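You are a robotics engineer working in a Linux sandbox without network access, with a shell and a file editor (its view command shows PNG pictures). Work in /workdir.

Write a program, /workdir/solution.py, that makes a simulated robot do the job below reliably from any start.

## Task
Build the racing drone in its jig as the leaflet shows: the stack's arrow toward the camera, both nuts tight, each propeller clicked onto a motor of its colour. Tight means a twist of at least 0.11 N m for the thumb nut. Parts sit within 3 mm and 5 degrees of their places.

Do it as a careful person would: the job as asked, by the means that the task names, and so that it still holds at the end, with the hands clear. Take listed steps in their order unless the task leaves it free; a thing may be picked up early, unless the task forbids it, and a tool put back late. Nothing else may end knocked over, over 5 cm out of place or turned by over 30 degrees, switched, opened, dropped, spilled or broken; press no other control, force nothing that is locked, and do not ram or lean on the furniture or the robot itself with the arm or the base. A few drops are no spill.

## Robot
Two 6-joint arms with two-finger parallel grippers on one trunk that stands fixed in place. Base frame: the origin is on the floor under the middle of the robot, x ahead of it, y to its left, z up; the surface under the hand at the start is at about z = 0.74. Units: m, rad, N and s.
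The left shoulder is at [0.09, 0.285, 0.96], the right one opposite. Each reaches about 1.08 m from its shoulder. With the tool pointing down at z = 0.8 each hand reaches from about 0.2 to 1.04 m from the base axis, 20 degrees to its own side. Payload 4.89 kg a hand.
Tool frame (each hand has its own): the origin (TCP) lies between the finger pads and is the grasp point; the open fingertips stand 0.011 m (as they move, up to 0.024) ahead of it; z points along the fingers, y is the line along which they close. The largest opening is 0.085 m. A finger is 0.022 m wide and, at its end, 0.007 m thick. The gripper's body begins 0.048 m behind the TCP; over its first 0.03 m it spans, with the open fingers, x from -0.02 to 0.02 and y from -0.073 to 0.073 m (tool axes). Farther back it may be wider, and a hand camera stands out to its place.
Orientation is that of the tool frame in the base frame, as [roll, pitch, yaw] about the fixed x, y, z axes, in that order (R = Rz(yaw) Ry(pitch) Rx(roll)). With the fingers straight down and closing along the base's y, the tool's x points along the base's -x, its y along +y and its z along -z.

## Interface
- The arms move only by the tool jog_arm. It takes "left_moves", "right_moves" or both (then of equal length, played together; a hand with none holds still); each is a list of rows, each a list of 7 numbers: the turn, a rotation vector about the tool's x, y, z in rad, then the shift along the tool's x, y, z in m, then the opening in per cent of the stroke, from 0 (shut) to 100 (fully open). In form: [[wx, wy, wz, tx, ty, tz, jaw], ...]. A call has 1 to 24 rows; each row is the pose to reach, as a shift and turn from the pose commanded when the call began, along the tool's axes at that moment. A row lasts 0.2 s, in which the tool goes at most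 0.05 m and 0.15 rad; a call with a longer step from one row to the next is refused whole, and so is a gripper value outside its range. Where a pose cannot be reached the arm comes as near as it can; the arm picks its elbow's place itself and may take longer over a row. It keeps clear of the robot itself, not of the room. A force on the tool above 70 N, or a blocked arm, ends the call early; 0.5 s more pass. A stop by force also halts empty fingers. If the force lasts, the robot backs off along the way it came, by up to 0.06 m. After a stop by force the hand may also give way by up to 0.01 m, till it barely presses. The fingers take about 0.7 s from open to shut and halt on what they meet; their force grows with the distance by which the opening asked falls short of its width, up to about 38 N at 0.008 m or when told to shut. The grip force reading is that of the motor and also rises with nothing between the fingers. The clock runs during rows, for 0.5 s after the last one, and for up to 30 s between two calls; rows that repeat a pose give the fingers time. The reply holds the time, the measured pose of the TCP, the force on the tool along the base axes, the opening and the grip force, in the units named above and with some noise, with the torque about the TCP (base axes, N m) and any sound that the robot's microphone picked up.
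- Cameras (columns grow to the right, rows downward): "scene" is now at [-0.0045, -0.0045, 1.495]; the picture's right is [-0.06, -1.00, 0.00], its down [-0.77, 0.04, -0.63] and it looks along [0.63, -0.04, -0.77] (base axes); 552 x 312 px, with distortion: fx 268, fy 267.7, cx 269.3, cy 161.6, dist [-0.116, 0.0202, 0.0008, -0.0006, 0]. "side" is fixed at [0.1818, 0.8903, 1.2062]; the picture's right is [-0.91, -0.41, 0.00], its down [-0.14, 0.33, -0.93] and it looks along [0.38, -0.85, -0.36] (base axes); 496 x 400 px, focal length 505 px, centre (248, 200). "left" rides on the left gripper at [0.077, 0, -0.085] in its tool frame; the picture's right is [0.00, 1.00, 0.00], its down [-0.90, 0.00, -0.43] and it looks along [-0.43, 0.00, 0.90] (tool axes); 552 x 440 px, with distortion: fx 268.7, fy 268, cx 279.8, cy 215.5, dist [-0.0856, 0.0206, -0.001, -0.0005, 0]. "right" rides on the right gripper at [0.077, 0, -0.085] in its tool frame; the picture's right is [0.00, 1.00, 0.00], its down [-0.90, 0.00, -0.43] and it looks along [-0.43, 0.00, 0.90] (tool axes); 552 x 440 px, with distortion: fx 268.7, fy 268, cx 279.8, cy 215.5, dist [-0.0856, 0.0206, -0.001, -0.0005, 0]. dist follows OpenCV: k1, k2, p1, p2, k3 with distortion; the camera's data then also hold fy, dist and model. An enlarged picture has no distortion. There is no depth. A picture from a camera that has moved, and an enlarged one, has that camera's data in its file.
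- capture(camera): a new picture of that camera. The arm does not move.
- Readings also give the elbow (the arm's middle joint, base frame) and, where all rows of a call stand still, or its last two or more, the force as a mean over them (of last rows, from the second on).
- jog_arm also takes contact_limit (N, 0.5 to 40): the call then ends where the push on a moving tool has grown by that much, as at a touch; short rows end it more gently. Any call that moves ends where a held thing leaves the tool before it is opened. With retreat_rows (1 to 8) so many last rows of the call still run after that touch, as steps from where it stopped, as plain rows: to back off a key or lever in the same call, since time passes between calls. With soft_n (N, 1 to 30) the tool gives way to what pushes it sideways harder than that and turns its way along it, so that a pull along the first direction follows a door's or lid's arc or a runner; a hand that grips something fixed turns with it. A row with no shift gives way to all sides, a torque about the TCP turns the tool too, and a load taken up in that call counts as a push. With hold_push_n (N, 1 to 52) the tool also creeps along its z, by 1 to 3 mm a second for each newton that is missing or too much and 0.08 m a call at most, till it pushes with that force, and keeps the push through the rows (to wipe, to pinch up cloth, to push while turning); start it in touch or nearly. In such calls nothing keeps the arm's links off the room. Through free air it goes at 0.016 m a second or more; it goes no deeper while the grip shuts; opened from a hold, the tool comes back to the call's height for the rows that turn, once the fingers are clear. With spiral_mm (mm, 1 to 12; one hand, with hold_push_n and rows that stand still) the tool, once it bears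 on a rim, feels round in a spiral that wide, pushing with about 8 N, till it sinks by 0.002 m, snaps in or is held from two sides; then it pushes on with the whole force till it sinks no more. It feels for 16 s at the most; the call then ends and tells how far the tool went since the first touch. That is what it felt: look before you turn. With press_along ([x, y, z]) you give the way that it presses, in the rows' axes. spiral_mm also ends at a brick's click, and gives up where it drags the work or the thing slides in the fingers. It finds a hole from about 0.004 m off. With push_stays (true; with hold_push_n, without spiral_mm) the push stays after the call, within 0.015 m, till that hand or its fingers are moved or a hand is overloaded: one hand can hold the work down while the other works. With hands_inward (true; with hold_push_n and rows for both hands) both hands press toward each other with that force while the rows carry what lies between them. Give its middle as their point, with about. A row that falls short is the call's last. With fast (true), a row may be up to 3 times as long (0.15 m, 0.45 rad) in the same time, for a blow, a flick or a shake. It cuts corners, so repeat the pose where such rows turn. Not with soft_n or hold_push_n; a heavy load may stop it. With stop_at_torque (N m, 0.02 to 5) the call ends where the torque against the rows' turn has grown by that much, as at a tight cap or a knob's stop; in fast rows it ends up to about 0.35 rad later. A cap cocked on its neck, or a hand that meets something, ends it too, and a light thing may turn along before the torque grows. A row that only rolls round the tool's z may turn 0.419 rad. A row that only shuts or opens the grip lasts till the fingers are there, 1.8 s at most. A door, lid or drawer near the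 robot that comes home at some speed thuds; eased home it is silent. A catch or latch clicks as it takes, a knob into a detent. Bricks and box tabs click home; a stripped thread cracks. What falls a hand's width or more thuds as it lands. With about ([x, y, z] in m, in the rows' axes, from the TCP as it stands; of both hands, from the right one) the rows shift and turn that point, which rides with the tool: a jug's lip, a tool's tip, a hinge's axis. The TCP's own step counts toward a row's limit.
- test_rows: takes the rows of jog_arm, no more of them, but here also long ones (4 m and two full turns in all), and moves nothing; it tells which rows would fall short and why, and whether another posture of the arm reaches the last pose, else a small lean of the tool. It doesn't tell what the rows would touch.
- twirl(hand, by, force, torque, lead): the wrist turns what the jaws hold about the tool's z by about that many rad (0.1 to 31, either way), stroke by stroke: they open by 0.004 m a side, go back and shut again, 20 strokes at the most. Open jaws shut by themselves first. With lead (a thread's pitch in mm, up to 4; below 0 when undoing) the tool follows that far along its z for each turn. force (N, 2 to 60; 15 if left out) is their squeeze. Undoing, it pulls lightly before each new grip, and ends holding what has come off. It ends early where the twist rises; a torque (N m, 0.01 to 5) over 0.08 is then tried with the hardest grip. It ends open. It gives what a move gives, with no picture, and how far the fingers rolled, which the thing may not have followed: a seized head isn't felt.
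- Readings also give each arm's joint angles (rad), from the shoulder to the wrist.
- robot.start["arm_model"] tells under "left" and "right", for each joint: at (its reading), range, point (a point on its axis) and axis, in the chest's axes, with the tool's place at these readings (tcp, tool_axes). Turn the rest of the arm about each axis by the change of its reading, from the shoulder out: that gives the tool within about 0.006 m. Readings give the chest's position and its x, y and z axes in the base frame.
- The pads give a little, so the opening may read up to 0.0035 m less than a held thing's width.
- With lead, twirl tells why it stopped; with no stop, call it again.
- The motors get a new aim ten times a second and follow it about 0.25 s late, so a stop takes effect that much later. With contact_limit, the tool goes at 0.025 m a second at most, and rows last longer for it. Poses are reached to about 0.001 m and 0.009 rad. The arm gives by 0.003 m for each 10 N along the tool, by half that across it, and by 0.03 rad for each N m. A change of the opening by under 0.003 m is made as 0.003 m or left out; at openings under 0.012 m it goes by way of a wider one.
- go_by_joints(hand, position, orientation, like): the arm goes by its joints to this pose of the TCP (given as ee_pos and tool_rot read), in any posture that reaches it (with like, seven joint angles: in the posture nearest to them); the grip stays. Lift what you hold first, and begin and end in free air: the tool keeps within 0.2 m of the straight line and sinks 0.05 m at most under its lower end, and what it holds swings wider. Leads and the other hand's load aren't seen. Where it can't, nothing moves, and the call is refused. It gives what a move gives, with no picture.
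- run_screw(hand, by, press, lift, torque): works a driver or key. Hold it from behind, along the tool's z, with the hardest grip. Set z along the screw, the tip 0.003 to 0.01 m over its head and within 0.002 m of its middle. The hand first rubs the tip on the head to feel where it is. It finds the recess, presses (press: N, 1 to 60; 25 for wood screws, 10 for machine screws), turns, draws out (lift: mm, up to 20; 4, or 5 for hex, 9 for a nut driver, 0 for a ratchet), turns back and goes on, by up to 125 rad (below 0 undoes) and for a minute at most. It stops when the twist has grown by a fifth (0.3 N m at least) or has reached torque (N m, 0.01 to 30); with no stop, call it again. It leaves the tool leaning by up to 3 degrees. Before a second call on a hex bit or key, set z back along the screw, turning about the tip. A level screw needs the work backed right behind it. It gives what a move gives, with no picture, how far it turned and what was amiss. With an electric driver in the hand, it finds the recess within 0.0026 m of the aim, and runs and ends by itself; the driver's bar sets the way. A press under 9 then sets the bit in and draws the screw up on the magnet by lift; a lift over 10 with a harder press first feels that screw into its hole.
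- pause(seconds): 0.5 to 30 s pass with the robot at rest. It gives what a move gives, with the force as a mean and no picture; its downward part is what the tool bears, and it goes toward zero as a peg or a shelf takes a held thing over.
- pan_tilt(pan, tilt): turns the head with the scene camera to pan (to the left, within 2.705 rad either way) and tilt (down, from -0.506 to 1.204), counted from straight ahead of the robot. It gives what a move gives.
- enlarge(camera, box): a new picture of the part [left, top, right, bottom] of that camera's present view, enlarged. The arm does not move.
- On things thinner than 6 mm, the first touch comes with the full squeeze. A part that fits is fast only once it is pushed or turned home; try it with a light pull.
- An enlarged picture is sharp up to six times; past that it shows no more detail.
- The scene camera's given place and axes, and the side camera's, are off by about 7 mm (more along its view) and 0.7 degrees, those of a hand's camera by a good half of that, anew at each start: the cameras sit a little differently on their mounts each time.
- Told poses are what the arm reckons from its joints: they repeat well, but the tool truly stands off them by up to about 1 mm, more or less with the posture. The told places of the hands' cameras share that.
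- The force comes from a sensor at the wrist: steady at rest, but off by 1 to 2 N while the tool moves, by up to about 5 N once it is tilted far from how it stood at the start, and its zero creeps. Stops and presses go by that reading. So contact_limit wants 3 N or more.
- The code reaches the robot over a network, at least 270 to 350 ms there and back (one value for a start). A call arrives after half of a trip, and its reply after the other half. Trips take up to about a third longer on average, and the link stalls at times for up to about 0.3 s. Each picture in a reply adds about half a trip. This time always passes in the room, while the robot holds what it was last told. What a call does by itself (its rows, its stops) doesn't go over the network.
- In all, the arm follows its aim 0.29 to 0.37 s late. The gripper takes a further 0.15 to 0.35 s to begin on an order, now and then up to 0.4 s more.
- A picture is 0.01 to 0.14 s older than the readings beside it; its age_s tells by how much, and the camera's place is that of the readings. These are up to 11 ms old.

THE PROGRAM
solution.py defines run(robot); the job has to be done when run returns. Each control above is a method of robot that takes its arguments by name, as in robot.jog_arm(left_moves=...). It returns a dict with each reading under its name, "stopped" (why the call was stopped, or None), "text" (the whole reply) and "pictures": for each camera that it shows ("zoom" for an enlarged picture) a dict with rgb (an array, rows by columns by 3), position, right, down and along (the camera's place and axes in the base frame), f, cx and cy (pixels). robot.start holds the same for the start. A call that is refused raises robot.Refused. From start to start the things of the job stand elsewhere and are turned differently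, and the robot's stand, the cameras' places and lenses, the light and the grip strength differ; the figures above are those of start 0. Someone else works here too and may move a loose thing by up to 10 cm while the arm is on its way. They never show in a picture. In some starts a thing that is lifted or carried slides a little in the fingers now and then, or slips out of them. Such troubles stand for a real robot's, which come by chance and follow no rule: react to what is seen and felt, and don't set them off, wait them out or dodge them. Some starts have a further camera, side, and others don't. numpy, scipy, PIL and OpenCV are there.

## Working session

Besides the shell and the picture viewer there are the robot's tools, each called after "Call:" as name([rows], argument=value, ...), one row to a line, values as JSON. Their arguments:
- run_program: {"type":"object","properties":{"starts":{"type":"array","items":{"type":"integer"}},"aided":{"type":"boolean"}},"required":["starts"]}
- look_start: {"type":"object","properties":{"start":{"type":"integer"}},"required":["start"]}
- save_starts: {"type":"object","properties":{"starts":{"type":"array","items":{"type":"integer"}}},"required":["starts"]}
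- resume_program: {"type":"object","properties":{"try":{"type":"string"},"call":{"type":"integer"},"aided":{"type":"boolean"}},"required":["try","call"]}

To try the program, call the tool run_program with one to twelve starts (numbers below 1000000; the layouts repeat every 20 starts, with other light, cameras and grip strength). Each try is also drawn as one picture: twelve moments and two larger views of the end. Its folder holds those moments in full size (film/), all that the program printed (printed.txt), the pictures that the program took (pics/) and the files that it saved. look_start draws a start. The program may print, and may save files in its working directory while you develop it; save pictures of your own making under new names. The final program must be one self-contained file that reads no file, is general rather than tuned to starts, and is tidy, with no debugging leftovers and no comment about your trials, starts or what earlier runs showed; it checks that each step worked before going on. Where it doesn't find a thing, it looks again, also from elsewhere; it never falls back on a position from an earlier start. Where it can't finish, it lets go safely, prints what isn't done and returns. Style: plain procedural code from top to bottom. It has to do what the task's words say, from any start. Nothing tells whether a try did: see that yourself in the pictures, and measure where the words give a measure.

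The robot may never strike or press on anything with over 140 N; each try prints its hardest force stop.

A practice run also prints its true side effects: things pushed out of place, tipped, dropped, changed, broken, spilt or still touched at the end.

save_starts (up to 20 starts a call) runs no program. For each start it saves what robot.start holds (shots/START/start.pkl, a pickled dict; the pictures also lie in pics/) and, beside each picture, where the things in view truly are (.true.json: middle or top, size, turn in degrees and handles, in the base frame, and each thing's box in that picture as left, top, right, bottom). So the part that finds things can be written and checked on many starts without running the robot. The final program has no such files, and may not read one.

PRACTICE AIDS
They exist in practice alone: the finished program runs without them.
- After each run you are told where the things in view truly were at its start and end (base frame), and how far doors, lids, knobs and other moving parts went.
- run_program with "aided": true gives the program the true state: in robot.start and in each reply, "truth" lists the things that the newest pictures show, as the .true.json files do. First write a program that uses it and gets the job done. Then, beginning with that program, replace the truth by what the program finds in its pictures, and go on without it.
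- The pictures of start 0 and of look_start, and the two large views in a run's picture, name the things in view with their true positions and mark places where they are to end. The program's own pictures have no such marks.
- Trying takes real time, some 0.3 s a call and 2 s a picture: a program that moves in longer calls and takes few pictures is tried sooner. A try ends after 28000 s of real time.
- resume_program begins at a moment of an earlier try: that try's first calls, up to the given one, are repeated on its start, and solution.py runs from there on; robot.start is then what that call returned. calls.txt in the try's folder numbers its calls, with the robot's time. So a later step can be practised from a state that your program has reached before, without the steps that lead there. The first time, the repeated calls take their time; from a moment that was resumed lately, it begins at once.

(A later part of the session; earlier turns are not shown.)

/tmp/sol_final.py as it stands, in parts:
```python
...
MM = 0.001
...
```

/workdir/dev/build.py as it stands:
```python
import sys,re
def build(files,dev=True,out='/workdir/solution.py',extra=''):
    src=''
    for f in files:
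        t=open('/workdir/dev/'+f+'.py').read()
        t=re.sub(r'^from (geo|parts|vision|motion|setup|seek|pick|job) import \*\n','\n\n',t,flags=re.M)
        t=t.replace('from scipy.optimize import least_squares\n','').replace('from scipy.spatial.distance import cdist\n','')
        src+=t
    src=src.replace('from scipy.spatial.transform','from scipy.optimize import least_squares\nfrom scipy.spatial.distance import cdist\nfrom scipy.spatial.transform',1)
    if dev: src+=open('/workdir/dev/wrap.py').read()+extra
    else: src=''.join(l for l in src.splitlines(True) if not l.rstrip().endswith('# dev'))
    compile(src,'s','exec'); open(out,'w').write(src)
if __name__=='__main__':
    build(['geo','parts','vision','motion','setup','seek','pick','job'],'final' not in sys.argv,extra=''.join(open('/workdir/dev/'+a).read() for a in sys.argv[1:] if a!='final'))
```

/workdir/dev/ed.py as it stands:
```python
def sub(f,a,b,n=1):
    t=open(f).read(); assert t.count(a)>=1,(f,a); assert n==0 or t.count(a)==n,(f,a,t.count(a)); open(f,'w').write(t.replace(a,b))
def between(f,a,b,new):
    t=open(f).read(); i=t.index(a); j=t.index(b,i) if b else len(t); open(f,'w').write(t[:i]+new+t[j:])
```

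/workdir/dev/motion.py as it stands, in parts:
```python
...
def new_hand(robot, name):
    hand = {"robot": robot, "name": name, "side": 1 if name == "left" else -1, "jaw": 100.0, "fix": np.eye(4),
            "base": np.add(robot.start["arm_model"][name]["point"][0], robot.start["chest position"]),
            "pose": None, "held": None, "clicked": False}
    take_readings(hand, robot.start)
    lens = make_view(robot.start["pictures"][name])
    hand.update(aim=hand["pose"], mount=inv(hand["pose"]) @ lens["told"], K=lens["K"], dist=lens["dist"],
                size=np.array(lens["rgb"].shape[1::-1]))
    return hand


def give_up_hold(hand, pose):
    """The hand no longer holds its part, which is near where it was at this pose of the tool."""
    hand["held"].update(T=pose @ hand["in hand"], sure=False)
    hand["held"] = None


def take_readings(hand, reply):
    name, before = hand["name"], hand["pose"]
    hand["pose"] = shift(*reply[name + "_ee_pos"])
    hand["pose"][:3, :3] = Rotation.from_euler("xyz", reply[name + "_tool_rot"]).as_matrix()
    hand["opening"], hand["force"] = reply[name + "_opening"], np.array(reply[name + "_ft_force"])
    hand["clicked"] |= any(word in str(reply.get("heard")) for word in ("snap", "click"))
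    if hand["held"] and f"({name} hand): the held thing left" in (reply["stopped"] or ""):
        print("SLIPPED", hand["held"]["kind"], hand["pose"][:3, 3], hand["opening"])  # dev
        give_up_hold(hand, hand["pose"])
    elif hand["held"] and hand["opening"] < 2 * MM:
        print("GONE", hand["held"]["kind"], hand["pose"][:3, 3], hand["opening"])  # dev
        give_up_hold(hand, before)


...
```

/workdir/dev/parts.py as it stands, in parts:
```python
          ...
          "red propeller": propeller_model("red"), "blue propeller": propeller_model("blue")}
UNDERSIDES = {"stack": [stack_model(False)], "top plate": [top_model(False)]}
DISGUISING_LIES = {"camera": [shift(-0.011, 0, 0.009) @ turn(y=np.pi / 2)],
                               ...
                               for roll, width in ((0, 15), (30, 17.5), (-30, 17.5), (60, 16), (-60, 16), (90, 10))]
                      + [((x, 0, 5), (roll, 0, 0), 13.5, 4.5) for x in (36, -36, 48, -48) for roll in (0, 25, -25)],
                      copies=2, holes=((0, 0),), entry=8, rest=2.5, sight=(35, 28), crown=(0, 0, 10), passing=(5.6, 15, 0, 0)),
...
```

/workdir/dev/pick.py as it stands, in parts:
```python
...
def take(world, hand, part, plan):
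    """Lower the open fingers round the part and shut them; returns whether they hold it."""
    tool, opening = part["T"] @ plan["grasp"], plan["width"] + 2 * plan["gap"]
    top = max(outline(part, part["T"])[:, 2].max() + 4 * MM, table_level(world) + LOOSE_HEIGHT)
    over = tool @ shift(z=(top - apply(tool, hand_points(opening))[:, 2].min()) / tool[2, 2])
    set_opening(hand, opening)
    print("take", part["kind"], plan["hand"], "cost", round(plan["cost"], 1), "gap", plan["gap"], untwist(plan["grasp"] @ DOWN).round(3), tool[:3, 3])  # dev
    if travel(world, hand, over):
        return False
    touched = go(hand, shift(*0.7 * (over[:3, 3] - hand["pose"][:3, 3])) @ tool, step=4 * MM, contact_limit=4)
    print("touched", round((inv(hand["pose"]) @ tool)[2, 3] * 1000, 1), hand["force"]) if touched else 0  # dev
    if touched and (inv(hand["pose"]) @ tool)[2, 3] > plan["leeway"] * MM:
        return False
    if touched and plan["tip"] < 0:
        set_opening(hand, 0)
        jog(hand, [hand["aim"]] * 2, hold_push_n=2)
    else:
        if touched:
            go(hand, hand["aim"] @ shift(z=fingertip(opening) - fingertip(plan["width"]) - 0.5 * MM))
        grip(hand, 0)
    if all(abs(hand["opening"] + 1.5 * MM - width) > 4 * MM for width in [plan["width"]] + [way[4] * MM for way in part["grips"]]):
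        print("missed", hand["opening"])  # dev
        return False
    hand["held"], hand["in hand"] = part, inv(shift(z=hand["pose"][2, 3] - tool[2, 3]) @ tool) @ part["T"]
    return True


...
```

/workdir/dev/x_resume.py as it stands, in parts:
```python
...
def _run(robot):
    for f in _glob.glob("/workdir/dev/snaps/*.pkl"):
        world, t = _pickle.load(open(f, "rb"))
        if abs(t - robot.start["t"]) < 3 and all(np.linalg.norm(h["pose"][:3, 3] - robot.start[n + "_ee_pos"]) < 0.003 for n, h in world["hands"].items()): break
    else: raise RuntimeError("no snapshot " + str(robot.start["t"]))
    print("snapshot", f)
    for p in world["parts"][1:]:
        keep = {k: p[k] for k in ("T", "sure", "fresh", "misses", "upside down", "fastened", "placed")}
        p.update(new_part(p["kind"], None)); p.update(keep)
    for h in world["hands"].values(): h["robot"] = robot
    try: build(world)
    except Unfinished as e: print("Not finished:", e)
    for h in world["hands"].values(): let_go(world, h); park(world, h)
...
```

```bash
cd /workdir/dev; python3 - <<'E'
from ed import *
sub('parts.py','''(roll, 0, 0), 13.5, 4.5) for x in (36, -36, 48, -48)''','''(roll, 0, 0), BLADE_WIDTH, 4.5) for x in (36, -36, 48, -48)''')
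sub('parts.py','''UNDERSIDES = {''','''BLADE_WIDTH = 13.5
UNDERSIDES = {''')
sub('motion.py','''    elif hand["held"] and hand["opening"] < 2 * MM:''','''    elif hand["held"] and hand["opening"] < 2 * MM and not hand["by blade"]:''')
sub('motion.py','''"pose": None, "held": None, "clicked": False}''','''"pose": None, "held": None, "by blade": False, "clicked": False}''')
sub('pick.py','''    if all(abs(hand["opening"] + 1.5 * MM - width) > 4 * MM for width in [plan["width"]] + [way[4] * MM for way in part["grips"]]):
''','''    hand["by blade"] = plan["width"] == BLADE_WIDTH * MM
    widths = [plan["width"]] + [way[4] * MM for way in part["grips"]] + [1.5 * MM] * hand["by blade"]
    if all(abs(hand["opening"] + 1.5 * MM - width) > 4 * MM for width in widths):
''')
sub('pick.py','''    """Lower the open fingers round the part and shut them; returns whether they hold it."""''','''    """Lower the open fingers round the part and shut them; returns whether they hold it.

    A propeller's blade rolls flat between the pads, and is then too thin to show in the opening.
    """''')
E
grep -n "by blade\|new_hand\|hand\[\"held\"\], hand\|taker\[\"held\"\]" *.py | grep -v job_old; cat setup.py; cat t9.py | head -30
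```

```text
e4.py:3:    world = {"hands": {name: new_hand(robot, name) for name in ("left", "right")}}
job.py:84:    part, unloaded = hand["held"], hand["force"]
job.py:250:    world = {"hands": {name: new_hand(robot, name) for name in ("left", "right")}, "parts": [], "stands": [], "bumps": 0}
motion.py:73:def new_hand(robot, name):
motion.py:76:            "pose": None, "held": None, "by blade": False, "clicked": False}
motion.py:99:    elif hand["held"] and hand["opening"] < 2 * MM and not hand["by blade"]:
motion.py:220:    return np.vstack([points, outline(hand["held"], hand["in hand"])]) if hand["held"] else points
pick.py:154:    hand["by blade"] = plan["width"] == BLADE_WIDTH * MM
pick.py:155:    widths = [plan["width"]] + [way[4] * MM for way in part["grips"]] + [1.5 * MM] * hand["by blade"]
pick.py:159:    hand["held"], hand["in hand"] = part, inv(shift(z=hand["pose"][2, 3] - tool[2, 3]) @ tool) @ part["T"]
pick.py:177:    things = nearby(world, hand["held"], hand["pose"])
pick.py:349:                taker["held"], taker["in hand"] = part, inv(meeting) @ part["T"] @ shift(z=height) @ turn(y=np.pi)
t10.py:9:    r=Fake(L); world={"hands": {name: new_hand(r, name) for name in ("left", "right")},'parts':[],'stands':[],'bumps':0}
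t17.py:5:    L=loadlog(run); r=Fake(L); world={"hands": {name: new_hand(r, name) for name in ("left", "right")},'parts':[],'stands':[],'bumps':0}
t4.py:8:    world = {"hands": {name: new_hand(robot, name) for name in ("left", "right")}}
t5.py:9:    world = {"hands": {name: new_hand(r, name) for name in ("left", "right")}}
t9.py:39:    world = {"hands": {name: new_hand(r, name) for name in ("left", "right")},'parts':[],'stands':[],'bumps':0}
x_fall.py:5:    world = {"hands": {name: new_hand(robot, name) for name in ("left", "right")}, "parts": [], "stands": []}
x_reach.py:4:    world = {"hands": {name: new_hand(robot, name) for name in ("left", "right")}, "parts": [], "stands": []}
from motion import *
from scipy.optimize import least_squares
# ---------------------------------------------------------------- getting to know the bench

TABLE_HEIGHT = 0.74
JIG_YAWS = np.radians(np.arange(-42, 43, 6))
CAMERA_RISES = np.array([0, -7, 7, -14, 14]) * MM


def around(point, reach):
    return point[0] - reach, point[0] + reach, point[1] - reach, point[1] + reach


def find_bench(world, robot):
    """The rough places of the jig and the leaflet, from the head's camera."""
    picture = robot.start["pictures"]["scene"]
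    for pan in (0, 0.35, -0.35, None):
        view = make_view(picture)
        jigs = find(JIG, view, TABLE_HEIGHT + JIG_THICKNESS, (0.25, 0.9, -0.45, 0.45), JIG_YAWS, 6 * MM)
        scores = [score for score, _ in jigs] + [0, 0]
        if scores[0] > max(0.6, scores[1] + 0.12):
            world["jig"] = at_height(jigs[0][1], TABLE_HEIGHT + JIG_THICKNESS)
            starts = turned(jigs[0][1] @ shift(0.2, 0, -JIG_THICKNESS), np.radians(np.arange(-9, 10, 1.5)))
            T, share = max((refine(LEAFLET, T, [view], (1e-3, 1e-3, 0.1, 0.01, 0.01, 0.002))
                            for T in search(LEAFLET, starts, [view], 0.15, 5 * MM, keep=5)), key=lambda fit: fit[1])
            if share > 0.45:
                world["leaflet"] = at_height(T, TABLE_HEIGHT)
                return
        if pan is not None:
            robot.pan_tilt(pan=pan, tilt=0.85)
            picture = robot.capture(camera="scene")["pictures"]["scene"]
    raise Unfinished("the jig and its leaflet were not found")


def measure_jig(view, rough):
    """The jig's pose as a camera of unknown true place shows it, and the share of its edges that were found."""
    best = rough, 0.0
    for rise in CAMERA_RISES:
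        for _, T in find(JIG, view, rough[2, 3] + rise, around(rough[:3, 3], 0.06), JIG_YAWS, 4 * MM)[:1]:
            best = max(best, refine(JIG, T, [view], (0.03, 0.03, 0.03, 0.01, 0.01, 0.01), (5, 3, 2, 1.4, 1, 0.8)),
                       key=lambda fit: fit[1])
    return best


def calibrate(world, hand):
    """Look at the jig from several sides to learn how the hand's camera really sits. Returns the views."""
    rough, views, poses = world["jig"], [], []
    set_opening(hand, 0)
    for yaw, lean in ((1.3, 0), (-2.5, 0), (-0.5, 0.4), (0.4, 0), (-1.5, 0)):
        goal = (shift(*world["jig"][:3, 3]) @ turn(x=-hand["side"] * lean)
                @ tool_pose(0, 0, 0.125, hand["side"] * yaw) @ shift(x=-0.015))
        travel(world, hand, goal)
        view = look(world, hand)
        T, share = measure_jig(view, rough)
        print("jig", hand["name"], round(share, 2), untwist(T).round(4))  # dev
        if share > 0.55:
            views.append(view)
            poses.append(T)
            world["jig"] = flat(*T[:2, 3], rough[2, 3], yaw_of(T))
        if len(views) == 3:
            break
    else:
        raise Unfinished("the jig could not be measured")
    corners = np.array([(0.1 * sx, 0.1 * sy, 0) for sx, sy in CORNERS])

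    def misfit(v):
        pixels = [project({**view, "T": view["told"] @ twist(v[:6])}, apply(flat(*v[6:8], rough[2, 3], v[8]), corners))
                  - project(view, apply(T, corners)) for view, T in zip(views, poses)]
        return np.r_[np.ravel(pixels) / 0.3, v[:3] / 0.01, v[3:6] / 0.004]

    fit = least_squares(misfit, np.r_[np.zeros(6), world["jig"][:2, 3], yaw_of(world["jig"])], x_scale=MM)
    hand["fix"], world["jig"] = twist(fit.x[:6]), flat(*fit.x[6:8], rough[2, 3], fit.x[8])
    print("fix", (fit.x * 1000).round(2), "rms", fit.fun[:-6].std().round(2))  # dev
    for view in views:
        view["T"] = view["told"] @ hand["fix"]
    return views


def sweep(world, hand, places):
    """Wide views from above these places, given in the jig's frame for the left hand and mirrored for the right."""
    views = []
    set_opening(hand, 0)
    for x, y in places:
        goal = tool_pose(*apply(world["jig"], (x, hand["side"] * y, 0.23)), 0)
        while crowding(hand, goal) > 0.02:
            goal = shift(x=0.01) @ goal
        travel(world, hand, goal)
        views.append(look(world, hand))
    return views


COUNTS = {"red arm": 2, "blue arm": 2, "mid plate": 1, "stack": 1, "camera": 1, "top plate": 1, "nut": 2,
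          "red propeller": 2, "blue propeller": 2}
SWEEP = [(0.13, 0.27), (-0.1, 0.27), (-0.1, 0.05), (0.1, 0.05), (0.15, 0.42), (-0.05, 0.42)]
WORK_AREA = [(-0.3, -0.56, 0), (0.33, 0.56, 0)]
STAND_HEIGHTS = {"mid plate": 9 * MM, "top plate": 12 * MM, "red propeller": 16 * MM, "blue propeller": 16 * MM}


def seen_area(world, view, level):
    """The part of the bench that a wide view shows at this level."""
    width, height = view["rgb"].shape[1::-1]
    seen = on_plane(view, [(0, 0), (width, 0), (0, 0.7 * height), (width, 0.7 * height)], level)
    low, high = np.clip([seen.min(0), seen.max(0)], *(world["jig"][:3, 3] + np.array(WORK_AREA)))
    return low[0], high[0], low[1], high[1]


def distinct(part, poses, apart):
    """The poses without those that have their core near that of an earlier one."""
    kept = []
    for T in poses:
        if all(np.linalg.norm(core_of(part, T) - core_of(part, other)) > apart for other in kept):
            kept.append(T)
    return kept


def survey(world):
    """Measure both hands' cameras, then list all the loose parts."""
    views = []
    for name in ("right", "left"):
        hand = use(world, name)
        views += calibrate(world, hand) + sweep(world, hand, SWEEP[:2])
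    world["leaflet"], _ = measure(LEAFLET, turned(world["leaflet"], np.radians((0, -1, 1, -2, 2))), views, 0.024,
                                  (1e-3, 1e-3, 0.03, 0.015, 0.015, 1e-3))
    world["parts"].append({"kind": "bottom plate", "sort": "base", "model": BOTTOM, "T": world["jig"], "placed": True})
    for kind, count in COUNTS.items():
        level = table_level(world) + STAND_HEIGHTS.get(kind, 0)
        found = [item for view in views for item in find(MODELS[kind], view, level, seen_area(world, view, level))]
        poses = [at_height(T, level) for score, T in sorted(found, key=lambda item: -item[0]) if score > 0.55]
        poses = distinct(new_part(kind, None), poses, 0.016)[:count]
        print("seen", kind, [T[:2, 3].round(3).tolist() for T in poses], sorted(round(float(s), 2) for s, _ in found)[-5:])  # dev
        world["parts"] += [new_part(kind, T) for T in poses + [None] * (count - len(poses))]
        if kind in STAND_HEIGHTS:
            world["stands"] += [apply(T, MODELS[kind]["edges"][::3, :3]) for T in poses]
        if kind == "top plate":
            world["stands"] += [apply(T @ shift(y=-np.sign(T[0, 1]) * y), MODELS[kind]["edges"][::3, :3])
                                for T in poses for y in (0.045, 0.085)]
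# kinematic smoke test of the whole job with perfect vision
from data import *
import numpy as np, sys, time, subprocess, inspect as insp
import build as B
B.build(['geo','parts','vision','motion','setup','seek','pick','job'],False,'/tmp/sol_final.py')
G={}; exec(open('/tmp/sol_final.py').read(),G); globals().update({k:v for k,v in G.items() if not k.startswith('__')})
np.set_printoptions(precision=3,suppress=True,linewidth=170)
KIND={'red motor arm':'red arm','blue motor arm':'blue arm','flight stack':'stack','flight camera':'camera','thumb nut':'nut','red racing propeller':'red propeller','blue racing propeller':'blue propeller','mid plate':'mid plate','top plate':'top plate'}
class R:
    class Refused(Exception): pass
    def reply(s,text='',stopped=None):
        d={'stopped':stopped,'text':text}
        for n in ('left','right'):
            d[n+'_ee_pos']=s.P[n][:3,3]; d[n+'_tool_rot']=Rotation.from_matrix(s.P[n][:3,:3]).as_euler('xyz'); d[n+'_opening']=s.O[n]; d[n+'_ft_force']=[0,0,0]
        return d
    def twirl(s,hand,**k): return s.reply('','rose to the torque asked for')
    def jog_arm(s,**k):
        n='left' if 'left_moves' in k else 'right'; rows=k[n+'_moves']; P0=s.P[n]; last=P0; h=s.w['hands'][n]
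        st=[f.function for f in insp.stack()[1:7]]
        s.t+=0.2*len(rows)+0.9; s.calls+=1
        for r in rows:
            T=P0@twist(r[:6]); d=untwist(inv(last)@T); assert np.linalg.norm(d[:3])<=0.15 and np.linalg.norm(d[3:])<=0.05,(st,d); last=T
            if 'travel' in st:
                c=clearance(apply(T,moving_points(h)),obstacles(s.w)+[floor_at(0.74)])
                if c<s.worst[0]: s.worst=(c,st[st.index('travel')+1],h['held'] and h['held']['kind'])
            assert abs(wrist_angle(h,T))<3.1,st
        s.P[n]=last
        if 'lower' in st and h['held']['sort']=='nut': s.P[n]=shift(z=0.006)@last; return s.reply('','touch')
        if not h['held']: s.O[n]=rows[-1][6]/100*STROKE
        if 'take' in st and rows[-1][6]==0: s.O[n]=[f for f in insp.stack() if f.function=='take'][0].frame.f_locals['plan']['width']-0.001
```

```bash
cd /workdir/dev; python3 - <<'E'
from ed import *
sub('motion.py','''    hand["held"] = None

''','''    hand["held"], hand["by blade"] = None, False

''')
sub('x_resume.py','h["robot"] = robot','h["robot"] = robot; h["by blade"] = False')
E
time python3 t9.py n 0 2>&1 | tail -4; python3 build.py; tail -3 ../solution.py
```

```text
0 blu:l0 red:l0 blu:l1 red:l0 mid:r0g4 sta:l0 cam:l0 top:r0 nut:r0 nut:l0 blu:r0 red:r0 red:r0 blu:r0 cpu 16 sim 433 205 worst 5 ('go_and_watch', None)
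                p["rgb"] = cv2.imencode(".png", p["rgb"])[1]
        _pickle.dump(_LOG, open("log.pkl", "wb"))
        _print("real", round(_time.time() - t), "cpu", round(_time.process_time()), "sim", _P[0].t, "calls", _P[0].n)
real	0m18.230s
user	0m19.330s
sys	0m0.409s
```

Call:
run_program(starts=[80,81,82,83,84,85,86,87,88,89,90,91])

```text
start 80: the program ran to its end; ended at 1087 s after 386 calls; force stops 0; side effects: none; picture: runs/032_start80/film.png
truly, at the start (base frame, m): red motor arm middle [0.447, 0.275, 0.756], turned 100.0 degrees; blue motor arm middle [0.572, 0.277, 0.756], turned 79.0 degrees; red motor arm middle [0.647, 0.276, 0.756], turned 74.0 degrees; blue motor arm middle [0.612, 0.168, 0.756], turned 179.0 degrees; mid plate middle [0.748, -0.232, 0.766], turned 155.0 degrees; top plate middle [0.823, -0.233, 0.754], turned 152.0 degrees; flight stack middle [0.731, 0.32, 0.746], turned -130.0 degrees; flight camera middle [0.732, 0.41, 0.751], turned -21.0 degrees; red racing propeller middle [0.491, -0.209, 0.761], turned 84.0 degrees; blue racing propeller middle [0.578, -0.225, 0.761], turned 77.0 degrees; red racing propeller middle [0.535, -0.217, 0.761], turned 82.0 degrees; blue racing propeller middle [0.621, -0.233, 0.761], turned 80.0 degrees; thumb nut middle [0.499, 0.174, 0.746], turned -96.0 degrees; thumb nut middle [0.581, -0.323, 0.746], turned -139.0 degrees; propeller stand middle [0.556, -0.221, 0.751], turned -100.0 degrees; bottom plate middle [0.622, 0.015, 0.776], turned -90.0 degrees
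truly, at the end (base frame, m): red motor arm middle [0.573, 0.069, 0.771], turned 136.0 degrees; blue motor arm middle [0.574, -0.039, 0.771], turned -134.0 degrees; red motor arm middle [0.682, -0.038, 0.771], turned -44.0 degrees; blue motor arm middle [0.681, 0.07, 0.771], turned 45.0 degrees; mid plate middle [0.624, 0.015, 0.775], turned -90.0 degrees; top plate middle [0.627, 0.015, 0.792], turned 90.0 degrees; flight stack middle [0.628, 0.015, 0.77], turned -90.0 degrees; flight camera middle [0.564, 0.015, 0.775], turned -90.0 degrees; red racing propeller middle [0.719, -0.074, 0.785], turned -45.0 degrees; blue racing propeller middle [0.717, 0.106, 0.785], turned 45.0 degrees; red racing propeller middle [0.536, 0.104, 0.785], turned -44.0 degrees; blue racing propeller middle [0.538, -0.076, 0.785], turned 46.0 degrees; thumb nut middle [0.587, 0.015, 0.798], turned -166.0 degrees; thumb nut middle [0.667, 0.015, 0.798], turned -143.0 degrees; shirt tub middle [0.582, -0.765, 0.782], turned -180.0 degrees
real 2714 cpu 133 sim 1086.7 calls 386

start 81: the program ran to its end; ended at 1189 s after 455 calls; force stops 0; side effects: none; picture: runs/032_start81/film.png
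truly, at the start (base frame, m): red motor arm middle [0.369, 0.288, 0.756], turned -101.0 degrees; blue motor arm middle [0.622, 0.461, 0.756], turned -97.0 degrees; red motor arm middle [0.62, 0.345, 0.756], turned -177.0 degrees; blue motor arm middle [0.544, 0.228, 0.756], turned 111.0 degrees; mid plate middle [0.553, -0.171, 0.766], turned 3.0 degrees; top plate middle [0.633, -0.264, 0.754], turned 175.0 degrees; flight stack middle [0.493, 0.369, 0.746], turned 62.0 degrees; flight camera middle [0.396, 0.176, 0.751], turned 134.0 degrees; red racing propeller middle [0.299, -0.222, 0.761], turned 108.0 degrees; blue racing propeller middle [0.385, -0.201, 0.761], turned 101.0 degrees; red racing propeller middle [0.342, -0.211, 0.761], turned 106.0 degrees; blue racing propeller middle [0.427, -0.191, 0.761], turned 104.0 degrees; thumb nut middle [0.286, -0.022, 0.746], turned -80.0 degrees; thumb nut middle [0.293, 0.304, 0.746], turned -103.0 degrees; bottom plate middle [0.472, 0.015, 0.776], turned -90.0 degrees; racing drone leaflet middle [0.744, 0.058, 0.873], turned -90.0 degrees
truly, at the end (base frame, m): red motor arm middle [0.532, -0.038, 0.771], turned -44.0 degrees; blue motor arm middle [0.424, -0.039, 0.771], turned -134.0 degrees; red motor arm middle [0.423, 0.069, 0.771], turned 135.0 degrees; blue motor arm middle [0.531, 0.07, 0.771], turned 46.0 degrees; mid plate middle [0.475, 0.015, 0.775], turned -90.0 degrees; top plate middle [0.477, 0.015, 0.792], turned 90.0 degrees; flight stack middle [0.478, 0.015, 0.77], turned -90.0 degrees; flight camera middle [0.414, 0.015, 0.775], turned -90.0 degrees; red racing propeller middle [0.387, 0.105, 0.785], turned -45.0 degrees; blue racing propeller middle [0.567, 0.107, 0.785], turned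 46.0 degrees; red racing propeller middle [0.569, -0.074, 0.785], turned 136.0 degrees; blue racing propeller middle [0.388, -0.076, 0.785], turned 46.0 degrees; thumb nut middle [0.437, 0.015, 0.798], turned -157.0 degrees; thumb nut middle [0.517, 0.015, 0.798], turned -176.0 degrees; shirt tub middle [0.432, -0.765, 0.782], turned -180.0 degrees; plate rest middle [0.586, -0.26, 0.746], turned -95.0 degrees
real 3048 cpu 236 sim 1188.7 calls 455

start 82: the program ran to its end; ended at 1320 s after 448 calls; force stops 0; side effects: none; picture: runs/032_start82/film.png
truly, at the start (base frame, m): red motor arm middle [0.651, 0.123, 0.756], turned -159.0 degrees; blue motor arm middle [0.449, 0.192, 0.756], turned -66.0 degrees; red motor arm middle [0.602, 0.026, 0.756], turned -155.0 degrees; blue motor arm middle [0.745, 0.252, 0.756], turned -90.0 degrees; mid plate middle [0.615, -0.248, 0.766], turned -119.0 degrees; top plate middle [0.713, -0.399, 0.754], turned 174.0 degrees; flight stack middle [0.644, 0.239, 0.746], turned -40.0 degrees; flight camera middle [0.57, 0.278, 0.751], turned -28.0 degrees; red racing propeller middle [0.408, -0.373, 0.761], turned 75.0 degrees; blue racing propeller middle [0.49, -0.403, 0.761], turned 68.0 degrees; red racing propeller middle [0.449, -0.388, 0.761], turned 73.0 degrees; blue racing propeller middle [0.532, -0.417, 0.761], turned 71.0 degrees; thumb nut middle [0.594, -0.302, 0.746], turned 13.0 degrees; thumb nut middle [0.728, -0.085, 0.746], turned -107.0 degrees; plate rest middle [0.667, -0.394, 0.746], turned -96.0 degrees; propeller stand middle [0.47, -0.395, 0.751], turned -109.0 degrees
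truly, at the end (base frame, m): red motor arm middle [0.523, -0.082, 0.771], turned 136.0 degrees; blue motor arm middle [0.523, -0.189, 0.771], turned -135.0 degrees; red motor arm middle [0.632, -0.189, 0.771], turned -45.0 degrees; blue motor arm middle [0.631, -0.08, 0.771], turned 46.0 degrees; mid plate middle [0.574, -0.135, 0.775], turned -90.0 degrees; top plate middle [0.577, -0.135, 0.792], turned -90.0 degrees; flight stack middle [0.577, -0.135, 0.77], turned -89.0 degrees; flight camera middle [0.513, -0.136, 0.775], turned -89.0 degrees; red racing propeller middle [0.668, -0.225, 0.785], turned -49.0 degrees; blue racing propeller middle [0.667, -0.043, 0.785], turned 40.0 degrees; red racing propeller middle [0.486, -0.046, 0.785], turned -44.0 degrees; blue racing propeller middle [0.487, -0.225, 0.785], turned 45.0 degrees; thumb nut middle [0.617, -0.135, 0.798], turned 21.0 degrees; thumb nut middle [0.537, -0.135, 0.798], turned 128.0 degrees; propeller stand middle [0.471, -0.396, 0.751], turned -109.0 degrees; plate rest middle [0.667, -0.394, 0.746], turned -96.0 degrees
real 3557 cpu 476 sim 1319.6 calls 448

start 83: the program ran to its end; ended at 1103 s after 392 calls; force stops 0; side effects: none; picture: runs/032_start83/film.png
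truly, at the start (base frame, m): red motor arm middle [0.777, 0.315, 0.756], turned -130.0 degrees; blue motor arm middle [0.379, 0.153, 0.756], turned 96.0 degrees; red motor arm middle [0.636, 0.16, 0.756], turned 74.0 degrees; blue motor arm middle [0.506, 0.119, 0.756], turned -10.0 degrees; mid plate middle [0.67, -0.359, 0.766], turned 171.0 degrees; top plate middle [0.754, -0.375, 0.754], turned 171.0 degrees; flight stack middle [0.718, 0.073, 0.746], turned -72.0 degrees; flight camera middle [0.547, 0.319, 0.751], turned -39.0 degrees; red racing propeller middle [0.437, -0.345, 0.761], turned 95.0 degrees; blue racing propeller middle [0.525, -0.343, 0.761], turned 88.0 degrees; red racing propeller middle [0.481, -0.344, 0.761], turned 93.0 degrees; blue racing propeller middle [0.569, -0.342, 0.761], turned 91.0 degrees; thumb nut middle [0.406, -0.445, 0.746], turned -48.0 degrees; thumb nut middle [0.505, -0.436, 0.746], turned 139.0 degrees; plate rest middle [0.707, -0.368, 0.746], turned -99.0 degrees; racing drone leaflet middle [0.862, -0.01, 0.873], turned -89.0 degrees
truly, at the end (base frame, m): red motor arm middle [0.523, -0.031, 0.771], turned 136.0 degrees; blue motor arm middle [0.631, -0.031, 0.771], turned 45.0 degrees; red motor arm middle [0.632, -0.138, 0.771], turned -44.0 degrees; blue motor arm middle [0.524, -0.139, 0.771], turned -135.0 degrees; mid plate middle [0.575, -0.085, 0.775], turned -90.0 degrees; top plate middle [0.577, -0.085, 0.792], turned 90.0 degrees; flight stack middle [0.578, -0.085, 0.77], turned -89.0 degrees; flight camera middle [0.514, -0.086, 0.775], turned -89.0 degrees; red racing propeller middle [0.486, 0.004, 0.785], turned 136.0 degrees; blue racing propeller middle [0.488, -0.176, 0.785],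 turned -135.0 degrees; red racing propeller middle [0.669, -0.174, 0.785], turned 136.0 degrees; blue racing propeller middle [0.668, 0.006, 0.785], turned -135.0 degrees; thumb nut middle [0.537, -0.085, 0.798], turned -72.0 degrees; thumb nut middle [0.617, -0.085, 0.798], turned 142.0 degrees; shirt tub middle [0.532, -0.865, 0.782], turned -180.0 degrees; propeller stand middle [0.503, -0.343, 0.751], turned -89.0 degrees
real 2801 cpu 132 sim 1102.6 calls 392

start 84: the program ran to its end; ended at 1205 s after 413 calls; force stops 0; side effects: none; picture: runs/032_start84/film.png
truly, at the start (base frame, m): red motor arm middle [0.465, 0.213, 0.756], turned -101.0 degrees; blue motor arm middle [0.538, 0.381, 0.756], turned -104.0 degrees; red motor arm middle [0.599, 0.176, 0.756], turned -38.0 degrees; blue motor arm middle [0.745, 0.354, 0.756], turned -179.0 degrees; mid plate middle [0.631, -0.292, 0.766], turned 151.0 degrees; top plate middle [0.704, -0.335, 0.754], turned 151.0 degrees; flight stack middle [0.406, 0.374, 0.746], turned 13.0 degrees; flight camera middle [0.346, 0.091, 0.751], turned -179.0 degrees; red racing propeller middle [0.366, -0.256, 0.761], turned 76.0 degrees; blue racing propeller middle [0.45, -0.283, 0.761], turned 69.0 degrees; red racing propeller middle [0.408, -0.269, 0.761], turned 74.0 degrees; blue racing propeller middle [0.491, -0.297, 0.761], turned 72.0 degrees; thumb nut middle [0.335, -0.027, 0.746], turned -55.0 degrees; thumb nut middle [0.528, -0.364, 0.746], turned 144.0 degrees; plate rest middle [0.662, -0.312, 0.746], turned -119.0 degrees; racing drone leaflet middle [0.783, 0.06, 0.873], turned -93.0 degrees
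truly, at the end (base frame, m): red motor arm middle [0.473, 0.019, 0.771], turned 136.0 degrees; blue motor arm middle [0.474, -0.089, 0.771], turned -135.0 degrees; red motor arm middle [0.582, -0.089, 0.771], turned -45.0 degrees; blue motor arm middle [0.581, 0.02, 0.771], turned 45.0 degrees; mid plate middle [0.524, -0.035, 0.775], turned -90.0 degrees; top plate middle [0.528, -0.034, 0.792], turned 90.0 degrees; flight stack middle [0.527, -0.034, 0.77], turned -90.0 degrees; flight camera middle [0.463, -0.035, 0.775], turned -90.0 degrees; red racing propeller middle [0.436, 0.055, 0.785], turned -44.0 degrees; blue racing propeller middle [0.618, 0.056, 0.785], turned 45.0 degrees; red racing propeller middle [0.618, -0.125, 0.785], turned -46.0 degrees; blue racing propeller middle [0.438, -0.126, 0.785], turned 44.0 degrees; thumb nut middle [0.567, -0.035, 0.798], turned -75.0 degrees; thumb nut middle [0.487, -0.035, 0.798], turned 103.0 degrees; shirt tub middle [0.482, -0.815, 0.782], turned -180.0 degrees; propeller stand middle [0.429, -0.276, 0.751], turned -108.0 degrees
real 3184 cpu 278 sim 1204.4 calls 413

start 85: the program ran to its end; ended at 1097 s after 397 calls; force stops 0; side effects: none; picture: runs/032_start85/film.png
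truly, at the start (base frame, m): red motor arm middle [0.544, 0.3, 0.756], turned 162.0 degrees; blue motor arm middle [0.392, 0.153, 0.756], turned 90.0 degrees; red motor arm middle [0.351, 0.316, 0.756], turned -167.0 degrees; blue motor arm middle [0.447, 0.161, 0.756], turned 96.0 degrees; mid plate middle [0.579, -0.368, 0.766], turned -180.0 degrees; top plate middle [0.664, -0.371, 0.754], turned -180.0 degrees; flight stack middle [0.321, 0.164, 0.746], turned -90.0 degrees; flight camera middle [0.551, 0.15, 0.751], turned -93.0 degrees; red racing propeller middle [0.347, -0.412, 0.761], turned 109.0 degrees; blue racing propeller middle [0.432, -0.39, 0.761], turned 102.0 degrees; red racing propeller middle [0.39, -0.401, 0.761], turned 107.0 degrees; blue racing propeller middle [0.475, -0.379, 0.761], turned 105.0 degrees; thumb nut middle [0.471, 0.059, 0.746], turned -59.0 degrees; thumb nut middle [0.569, -0.263, 0.746], turned 85.0 degrees; bottom plate middle [0.472, -0.085, 0.776], turned -90.0 degrees; racing drone leaflet middle [0.712, -0.04, 0.873], turned -91.0 degrees
truly, at the end (base frame, m): red motor arm middle [0.532, -0.14, 0.771], turned -45.0 degrees; blue motor arm middle [0.423, -0.139, 0.771], turned -135.0 degrees; red motor arm middle [0.423, -0.032, 0.771], turned 136.0 degrees; blue motor arm middle [0.532, -0.031, 0.771], turned 45.0 degrees; mid plate middle [0.474, -0.086, 0.775], turned -90.0 degrees; top plate middle [0.477, -0.085, 0.792], turned -90.0 degrees; flight stack middle [0.477, -0.086, 0.77], turned -90.0 degrees; flight camera middle [0.413, -0.085, 0.775], turned -90.0 degrees; red racing propeller middle [0.568, -0.176, 0.785], turned 134.0 degrees; blue racing propeller middle [0.568, 0.006, 0.785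], turned -137.0 degrees; red racing propeller middle [0.385, 0.003, 0.785], turned 136.0 degrees; blue racing propeller middle [0.387, -0.175, 0.785], turned -135.0 degrees; thumb nut middle [0.517, -0.085, 0.798], turned -119.0 degrees; thumb nut middle [0.437, -0.085, 0.798], turned 104.0 degrees; propeller stand middle [0.411, -0.396, 0.751], turned -75.0 degrees; shirt tub middle [0.432, -0.865, 0.782], turned -180.0 degrees
real 2720 cpu 165 sim 1096.6 calls 397

start 86: the program ran to its end; ended at 1060 s after 386 calls; force stops 0; side effects: none; picture: runs/032_start86/film.png
truly, at the start (base frame, m): red motor arm middle [0.338, 0.15, 0.756], turned 74.0 degrees; blue motor arm middle [0.401, 0.379, 0.756], turned -143.0 degrees; red motor arm middle [0.712, 0.343, 0.756], turned -118.0 degrees; blue motor arm middle [0.467, 0.201, 0.756], turned -50.0 degrees; mid plate middle [0.611, -0.358, 0.766], turned 42.0 degrees; top plate middle [0.677, -0.298, 0.754], turned -152.0 degrees; flight stack middle [0.356, 0.006, 0.746], turned -131.0 degrees; flight camera middle [0.586, 0.124, 0.751], turned -59.0 degrees; red racing propeller middle [0.367, -0.305, 0.761], turned 94.0 degrees; blue racing propeller middle [0.455, -0.305, 0.761], turned 87.0 degrees; red racing propeller middle [0.411, -0.305, 0.761], turned 92.0 degrees; blue racing propeller middle [0.499, -0.305, 0.761], turned 90.0 degrees; thumb nut middle [0.514, -0.201, 0.746], turned -50.0 degrees; thumb nut middle [0.656, 0.088, 0.746], turned -21.0 degrees; plate rest middle [0.636, -0.321, 0.746], turned -62.0 degrees; propeller stand middle [0.433, -0.305, 0.751], turned -90.0 degrees
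truly, at the end (base frame, m): red motor arm middle [0.581, -0.089, 0.772], turned -45.0 degrees; blue motor arm middle [0.582, 0.02, 0.771], turned 45.0 degrees; red motor arm middle [0.473, 0.019, 0.771], turned 136.0 degrees; blue motor arm middle [0.473, -0.089, 0.771], turned -135.0 degrees; mid plate middle [0.524, -0.035, 0.775], turned -90.0 degrees; top plate middle [0.527, -0.035, 0.792], turned -90.0 degrees; flight stack middle [0.527, -0.035, 0.77], turned -90.0 degrees; flight camera middle [0.463, -0.035, 0.775], turned -90.0 degrees; red racing propeller middle [0.436, 0.055, 0.785], turned 136.0 degrees; blue racing propeller middle [0.437, -0.125, 0.785], turned 45.0 degrees; red racing propeller middle [0.618, -0.125, 0.785], turned 135.0 degrees; blue racing propeller middle [0.618, 0.056, 0.785], turned -136.0 degrees; thumb nut middle [0.487, -0.035, 0.798], turned -105.0 degrees; thumb nut middle [0.567, -0.035, 0.798], turned -46.0 degrees; shirt tub middle [0.482, -0.815, 0.782], turned -180.0 degrees; propeller stand middle [0.432, -0.305, 0.751], turned -90.0 degrees
real 2645 cpu 132 sim 1059.8 calls 386

start 87: the program ran to its end; ended at 1313 s after 442 calls; force stops 0; side effects: none; picture: runs/032_start87/film.png
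truly, at the start (base frame, m): red motor arm middle [0.651, 0.314, 0.756], turned -17.0 degrees; blue motor arm middle [0.359, 0.331, 0.756], turned 171.0 degrees; red motor arm middle [0.501, 0.188, 0.756], turned 70.0 degrees; blue motor arm middle [0.323, 0.215, 0.756], turned -105.0 degrees; mid plate middle [0.594, -0.348, 0.766], turned -2.0 degrees; top plate middle [0.702, -0.309, 0.754], turned 175.0 degrees; flight stack middle [0.594, 0.229, 0.746], turned -90.0 degrees; flight camera middle [0.407, 0.248, 0.751], turned 89.0 degrees; red racing propeller middle [0.329, -0.295, 0.761], turned 87.0 degrees; blue racing propeller middle [0.416, -0.306, 0.761], turned 80.0 degrees; red racing propeller middle [0.372, -0.3, 0.761], turned 85.0 degrees; blue racing propeller middle [0.46, -0.311, 0.761], turned 83.0 degrees; thumb nut middle [0.309, -0.073, 0.746], turned 46.0 degrees; thumb nut middle [0.306, -0.111, 0.746], turned 4.0 degrees; plate rest middle [0.655, -0.305, 0.746], turned -95.0 degrees; bottom plate middle [0.472, -0.035, 0.776], turned -90.0 degrees
truly, at the end (base frame, m): red motor arm middle [0.532, -0.089, 0.771], turned -44.0 degrees; blue motor arm middle [0.532, 0.019, 0.771], turned 45.0 degrees; red motor arm middle [0.423, 0.019, 0.771], turned 136.0 degrees; blue motor arm middle [0.424, -0.089, 0.771], turned -135.0 degrees; mid plate middle [0.474, -0.036, 0.775], turned -90.0 degrees; top plate middle [0.477, -0.036, 0.792], turned 90.0 degrees; flight stack middle [0.477, -0.035, 0.77], turned -90.0 degrees; flight camera middle [0.413, -0.035, 0.775], turned -90.0 degrees; red racing propeller middle [0.569, -0.125, 0.785], turned -46.0 degrees; blue racing propeller middle [0.569, 0.055, 0.785], turned 45.0 degrees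; red racing propeller middle [0.386, 0.055, 0.785], turned -45.0 degrees; blue racing propeller middle [0.388, -0.126, 0.785], turned 45.0 degrees; thumb nut middle [0.517, -0.035, 0.798], turned -14.0 degrees; thumb nut middle [0.437, -0.035, 0.798], turned -46.0 degrees; shirt tub middle [0.432, -0.815, 0.782], turned -180.0 degrees; propeller stand middle [0.394, -0.303, 0.751], turned -97.0 degrees
real 3728 cpu 589 sim 1313.0 calls 442

start 88: the program ran to its end; ended at 1089 s after 390 calls; force stops 0; side effects: none; picture: runs/032_start88/film.png
truly, at the start (base frame, m): red motor arm middle [0.391, 0.072, 0.756], turned 49.0 degrees; blue motor arm middle [0.49, 0.327, 0.756], turned -42.0 degrees; red motor arm middle [0.581, 0.136, 0.756], turned 83.0 degrees; blue motor arm middle [0.509, 0.148, 0.756], turned 94.0 degrees; mid plate middle [0.663, -0.087, 0.763], turned -8.0 degrees; top plate middle [0.675, -0.355, 0.754], turned 178.0 degrees; flight stack middle [0.661, 0.32, 0.746], turned 130.0 degrees; flight camera middle [0.673, 0.064, 0.751], turned 12.0 degrees; red racing propeller middle [0.362, -0.307, 0.761], turned 79.0 degrees; blue racing propeller middle [0.447, -0.329, 0.761], turned 72.0 degrees; red racing propeller middle [0.404, -0.318, 0.761], turned 77.0 degrees; blue racing propeller middle [0.489, -0.34, 0.761], turned 75.0 degrees; thumb nut middle [0.35, -0.192, 0.746], turned -38.0 degrees; thumb nut middle [0.437, -0.457, 0.746], turned -142.0 degrees; plate rest middle [0.628, -0.353, 0.746], turned -92.0 degrees; propeller stand middle [0.425, -0.323, 0.751], turned -105.0 degrees
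truly, at the end (base frame, m): red motor arm middle [0.582, -0.139, 0.771], turned -45.0 degrees; blue motor arm middle [0.473, -0.138, 0.771], turned -135.0 degrees; red motor arm middle [0.473, -0.032, 0.771], turned 136.0 degrees; blue motor arm middle [0.582, -0.031, 0.771], turned 45.0 degrees; mid plate middle [0.524, -0.085, 0.775], turned -90.0 degrees; top plate middle [0.527, -0.085, 0.792], turned -90.0 degrees; flight stack middle [0.527, -0.085, 0.77], turned -90.0 degrees; flight camera middle [0.463, -0.085, 0.775], turned -90.0 degrees; red racing propeller middle [0.618, -0.175, 0.785], turned -44.0 degrees; blue racing propeller middle [0.618, 0.005, 0.785], turned 45.0 degrees; red racing propeller middle [0.436, 0.004, 0.785], turned -44.0 degrees; blue racing propeller middle [0.436, -0.174, 0.785], turned 45.0 degrees; thumb nut middle [0.487, -0.085, 0.798], turned -77.0 degrees; thumb nut middle [0.567, -0.085, 0.798], turned -106.0 degrees; shirt tub middle [0.482, -0.865, 0.782], turned -180.0 degrees; propeller stand middle [0.425, -0.323, 0.751], turned -105.0 degrees
real 2787 cpu 170 sim 1088.8 calls 390

start 89: the program ran to its end; ended at 1103 s after 389 calls; force stops 0; side effects: none; picture: runs/032_start89/film.png
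truly, at the start (base frame, m): red motor arm middle [0.601, 0.33, 0.756], turned -175.0 degrees; blue motor arm middle [0.489, 0.106, 0.756], turned 171.0 degrees; red motor arm middle [0.63, 0.216, 0.756], turned -38.0 degrees; blue motor arm middle [0.456, 0.249, 0.756], turned -6.0 degrees; mid plate middle [0.551, -0.378, 0.766], turned 179.0 degrees; top plate middle [0.636, -0.382, 0.754], turned 179.0 degrees; flight stack middle [0.625, 0.069, 0.746], turned -13.0 degrees; flight camera middle [0.333, 0.142, 0.751], turned -130.0 degrees; red racing propeller middle [0.301, -0.277, 0.761], turned 97.0 degrees; blue racing propeller middle [0.389, -0.272, 0.761], turned 90.0 degrees; red racing propeller middle [0.345, -0.275, 0.761], turned 95.0 degrees; blue racing propeller middle [0.432, -0.27, 0.761], turned 93.0 degrees; thumb nut middle [0.335, 0.213, 0.746], turned -20.0 degrees; thumb nut middle [0.384, 0.141, 0.746], turned -151.0 degrees; racing drone leaflet middle [0.769, -0.086, 0.873], turned -90.0 degrees; bottom plate middle [0.472, -0.085, 0.776], turned -90.0 degrees
truly, at the end (base frame, m): red motor arm middle [0.423, -0.031, 0.771], turned 136.0 degrees; blue motor arm middle [0.532, -0.03, 0.771], turned 45.0 degrees; red motor arm middle [0.531, -0.139, 0.771], turned -45.0 degrees; blue motor arm middle [0.424, -0.139, 0.771], turned -134.0 degrees; mid plate middle [0.474, -0.085, 0.775], turned -90.0 degrees; top plate middle [0.478, -0.085, 0.792], turned -90.0 degrees; flight stack middle [0.477, -0.085, 0.77], turned -90.0 degrees; flight camera middle [0.413, -0.085, 0.775], turned -90.0 degrees; red racing propeller middle [0.568, -0.175, 0.785], turned 135.0 degrees; blue racing propeller middle [0.568, 0.006, 0.785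], turned 45.0 degrees; red racing propeller middle [0.386, 0.004, 0.785], turned 137.0 degrees; blue racing propeller middle [0.388, -0.176, 0.785], turned -134.0 degrees; thumb nut middle [0.517, -0.084, 0.798], turned -88.0 degrees; thumb nut middle [0.437, -0.085, 0.798], turned 162.0 degrees; shirt tub middle [0.432, -0.865, 0.782], turned -180.0 degrees; plate rest middle [0.589, -0.382, 0.746], turned -91.0 degrees
real 2929 cpu 192 sim 1102.8 calls 389

start 90: the program ran to its end; ended at 1162 s after 432 calls; force stops 0; side effects: none; picture: runs/032_start90/film.png
truly, at the start (base frame, m): red motor arm middle [0.533, 0.094, 0.756], turned 171.0 degrees; blue motor arm middle [0.457, 0.234, 0.756], turned 48.0 degrees; red motor arm middle [0.757, 0.271, 0.756], turned -106.0 degrees; blue motor arm middle [0.498, 0.027, 0.756], turned 0.0 degrees; mid plate middle [0.584, -0.267, 0.764], turned -75.0 degrees; top plate middle [0.714, -0.39, 0.754], turned -177.0 degrees; flight stack middle [0.652, 0.112, 0.746], turned -124.0 degrees; flight camera middle [0.67, 0.044, 0.751], turned -176.0 degrees; red racing propeller middle [0.421, -0.39, 0.761], turned 94.0 degrees; blue racing propeller middle [0.509, -0.39, 0.761], turned 87.0 degrees; red racing propeller middle [0.465, -0.39, 0.761], turned 92.0 degrees; blue racing propeller middle [0.553, -0.39, 0.761], turned 90.0 degrees; thumb nut middle [0.387, -0.18, 0.746], turned 29.0 degrees; thumb nut middle [0.387, -0.296, 0.746], turned 11.0 degrees; propeller stand middle [0.487, -0.39, 0.751], turned -90.0 degrees; plate rest middle [0.667, -0.392, 0.746], turned -87.0 degrees
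truly, at the end (base frame, m): red motor arm middle [0.522, -0.082, 0.771], turned 136.0 degrees; blue motor arm middle [0.631, -0.08, 0.771], turned 45.0 degrees; red motor arm middle [0.632, -0.189, 0.771], turned -44.0 degrees; blue motor arm middle [0.523, -0.189, 0.771], turned -135.0 degrees; mid plate middle [0.574, -0.135, 0.775], turned -90.0 degrees; top plate middle [0.577, -0.135, 0.792], turned -90.0 degrees; flight stack middle [0.578, -0.135, 0.77], turned -90.0 degrees; flight camera middle [0.513, -0.136, 0.775], turned -90.0 degrees; red racing propeller middle [0.485, -0.046, 0.785], turned 137.0 degrees; blue racing propeller middle [0.487, -0.225, 0.785], turned -135.0 degrees; red racing propeller middle [0.669, -0.225, 0.785], turned 135.0 degrees; blue racing propeller middle [0.667, -0.044, 0.785], turned -134.0 degrees; thumb nut middle [0.617, -0.135, 0.798], turned 61.0 degrees; thumb nut middle [0.537, -0.135, 0.798], turned -31.0 degrees; propeller stand middle [0.488, -0.39, 0.751], turned -90.0 degrees; plate rest middle [0.667, -0.392, 0.746], turned -87.0 degrees
real 2893 cpu 151 sim 1162.2 calls 432

start 91: the program ran to its end; ended at 1178 s after 416 calls; force stops 0; side effects: none; picture: runs/032_start91/film.png
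truly, at the start (base frame, m): red motor arm middle [0.397, 0.256, 0.756], turned 112.0 degrees; blue motor arm middle [0.69, 0.338, 0.756], turned -16.0 degrees; red motor arm middle [0.642, 0.255, 0.756], turned 10.0 degrees; blue motor arm middle [0.577, 0.446, 0.756], turned -98.0 degrees; mid plate middle [0.683, -0.252, 0.766], turned 168.0 degrees; top plate middle [0.765, -0.273, 0.754], turned 168.0 degrees; flight stack middle [0.524, 0.288, 0.746], turned 85.0 degrees; flight camera middle [0.719, 0.167, 0.751], turned 12.0 degrees; red racing propeller middle [0.465, -0.245, 0.761], turned 71.0 degrees; blue racing propeller middle [0.546, -0.28, 0.761], turned 64.0 degrees; red racing propeller middle [0.506, -0.263, 0.761], turned 69.0 degrees; blue racing propeller middle [0.586, -0.298, 0.761], turned 67.0 degrees; thumb nut middle [0.565, 0.184, 0.746], turned -112.0 degrees; thumb nut middle [0.391, -0.202, 0.746], turned -111.0 degrees; bottom plate middle [0.572, 0.015, 0.776], turned -90.0 degrees; propeller stand middle [0.526, -0.271, 0.751], turned -113.0 degrees
truly, at the end (base frame, m): red motor arm middle [0.523, 0.068, 0.771], turned 136.0 degrees; blue motor arm middle [0.524, -0.04, 0.771], turned -134.0 degrees; red motor arm middle [0.631, -0.04, 0.771], turned -46.0 degrees; blue motor arm middle [0.632, 0.068, 0.771], turned 44.0 degrees; mid plate middle [0.574, 0.014, 0.775], turned -90.0 degrees; top plate middle [0.577, 0.014, 0.792], turned 90.0 degrees; flight stack middle [0.578, 0.014, 0.77], turned -90.0 degrees; flight camera middle [0.513, 0.014, 0.775], turned -90.0 degrees; red racing propeller middle [0.486, 0.104, 0.785], turned -45.0 degrees; blue racing propeller middle [0.669, 0.104, 0.785], turned 44.0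 degrees; red racing propeller middle [0.667, -0.077, 0.785], turned -45.0 degrees; blue racing propeller middle [0.488, -0.077, 0.785], turned 45.0 degrees; thumb nut middle [0.617, 0.015, 0.798], turned 123.0 degrees; thumb nut middle [0.537, 0.015, 0.798], turned 156.0 degrees; shirt tub middle [0.532, -0.765, 0.782], turned -180.0 degrees; propeller stand middle [0.526, -0.271, 0.751], turned -113.0 degrees
real 3033 cpu 251 sim 1178.0 calls 416
```

```bash
cd /workdir; ls -t runs | head -3; cat dev/sm.sh
```

```text
032_start87
032_start82
032_start84
#!/bin/bash
# compact event list of a run
grep -h "DROPPED\|SLIPPED\|GONE\|done:\|Not fin\|passed its\|NO WAY" /workdir/runs/$1/trace.txt | sed -E 's/^\[([0-9]+)[^]]*\] +/\1:/; s/ (sight_seat|line_up).*//; s/(SLIPPED|GONE) ([a-z ]+) \[.*/\1 \2/; s/DROPPED/D/; s/done: /+/; s/Not finished.*/END/; s/jog_arm.*limit at/HIT/; s/\(the read.*//; s/propeller/prop/; s/ plate//' | tr '\n' ' '; echo
```

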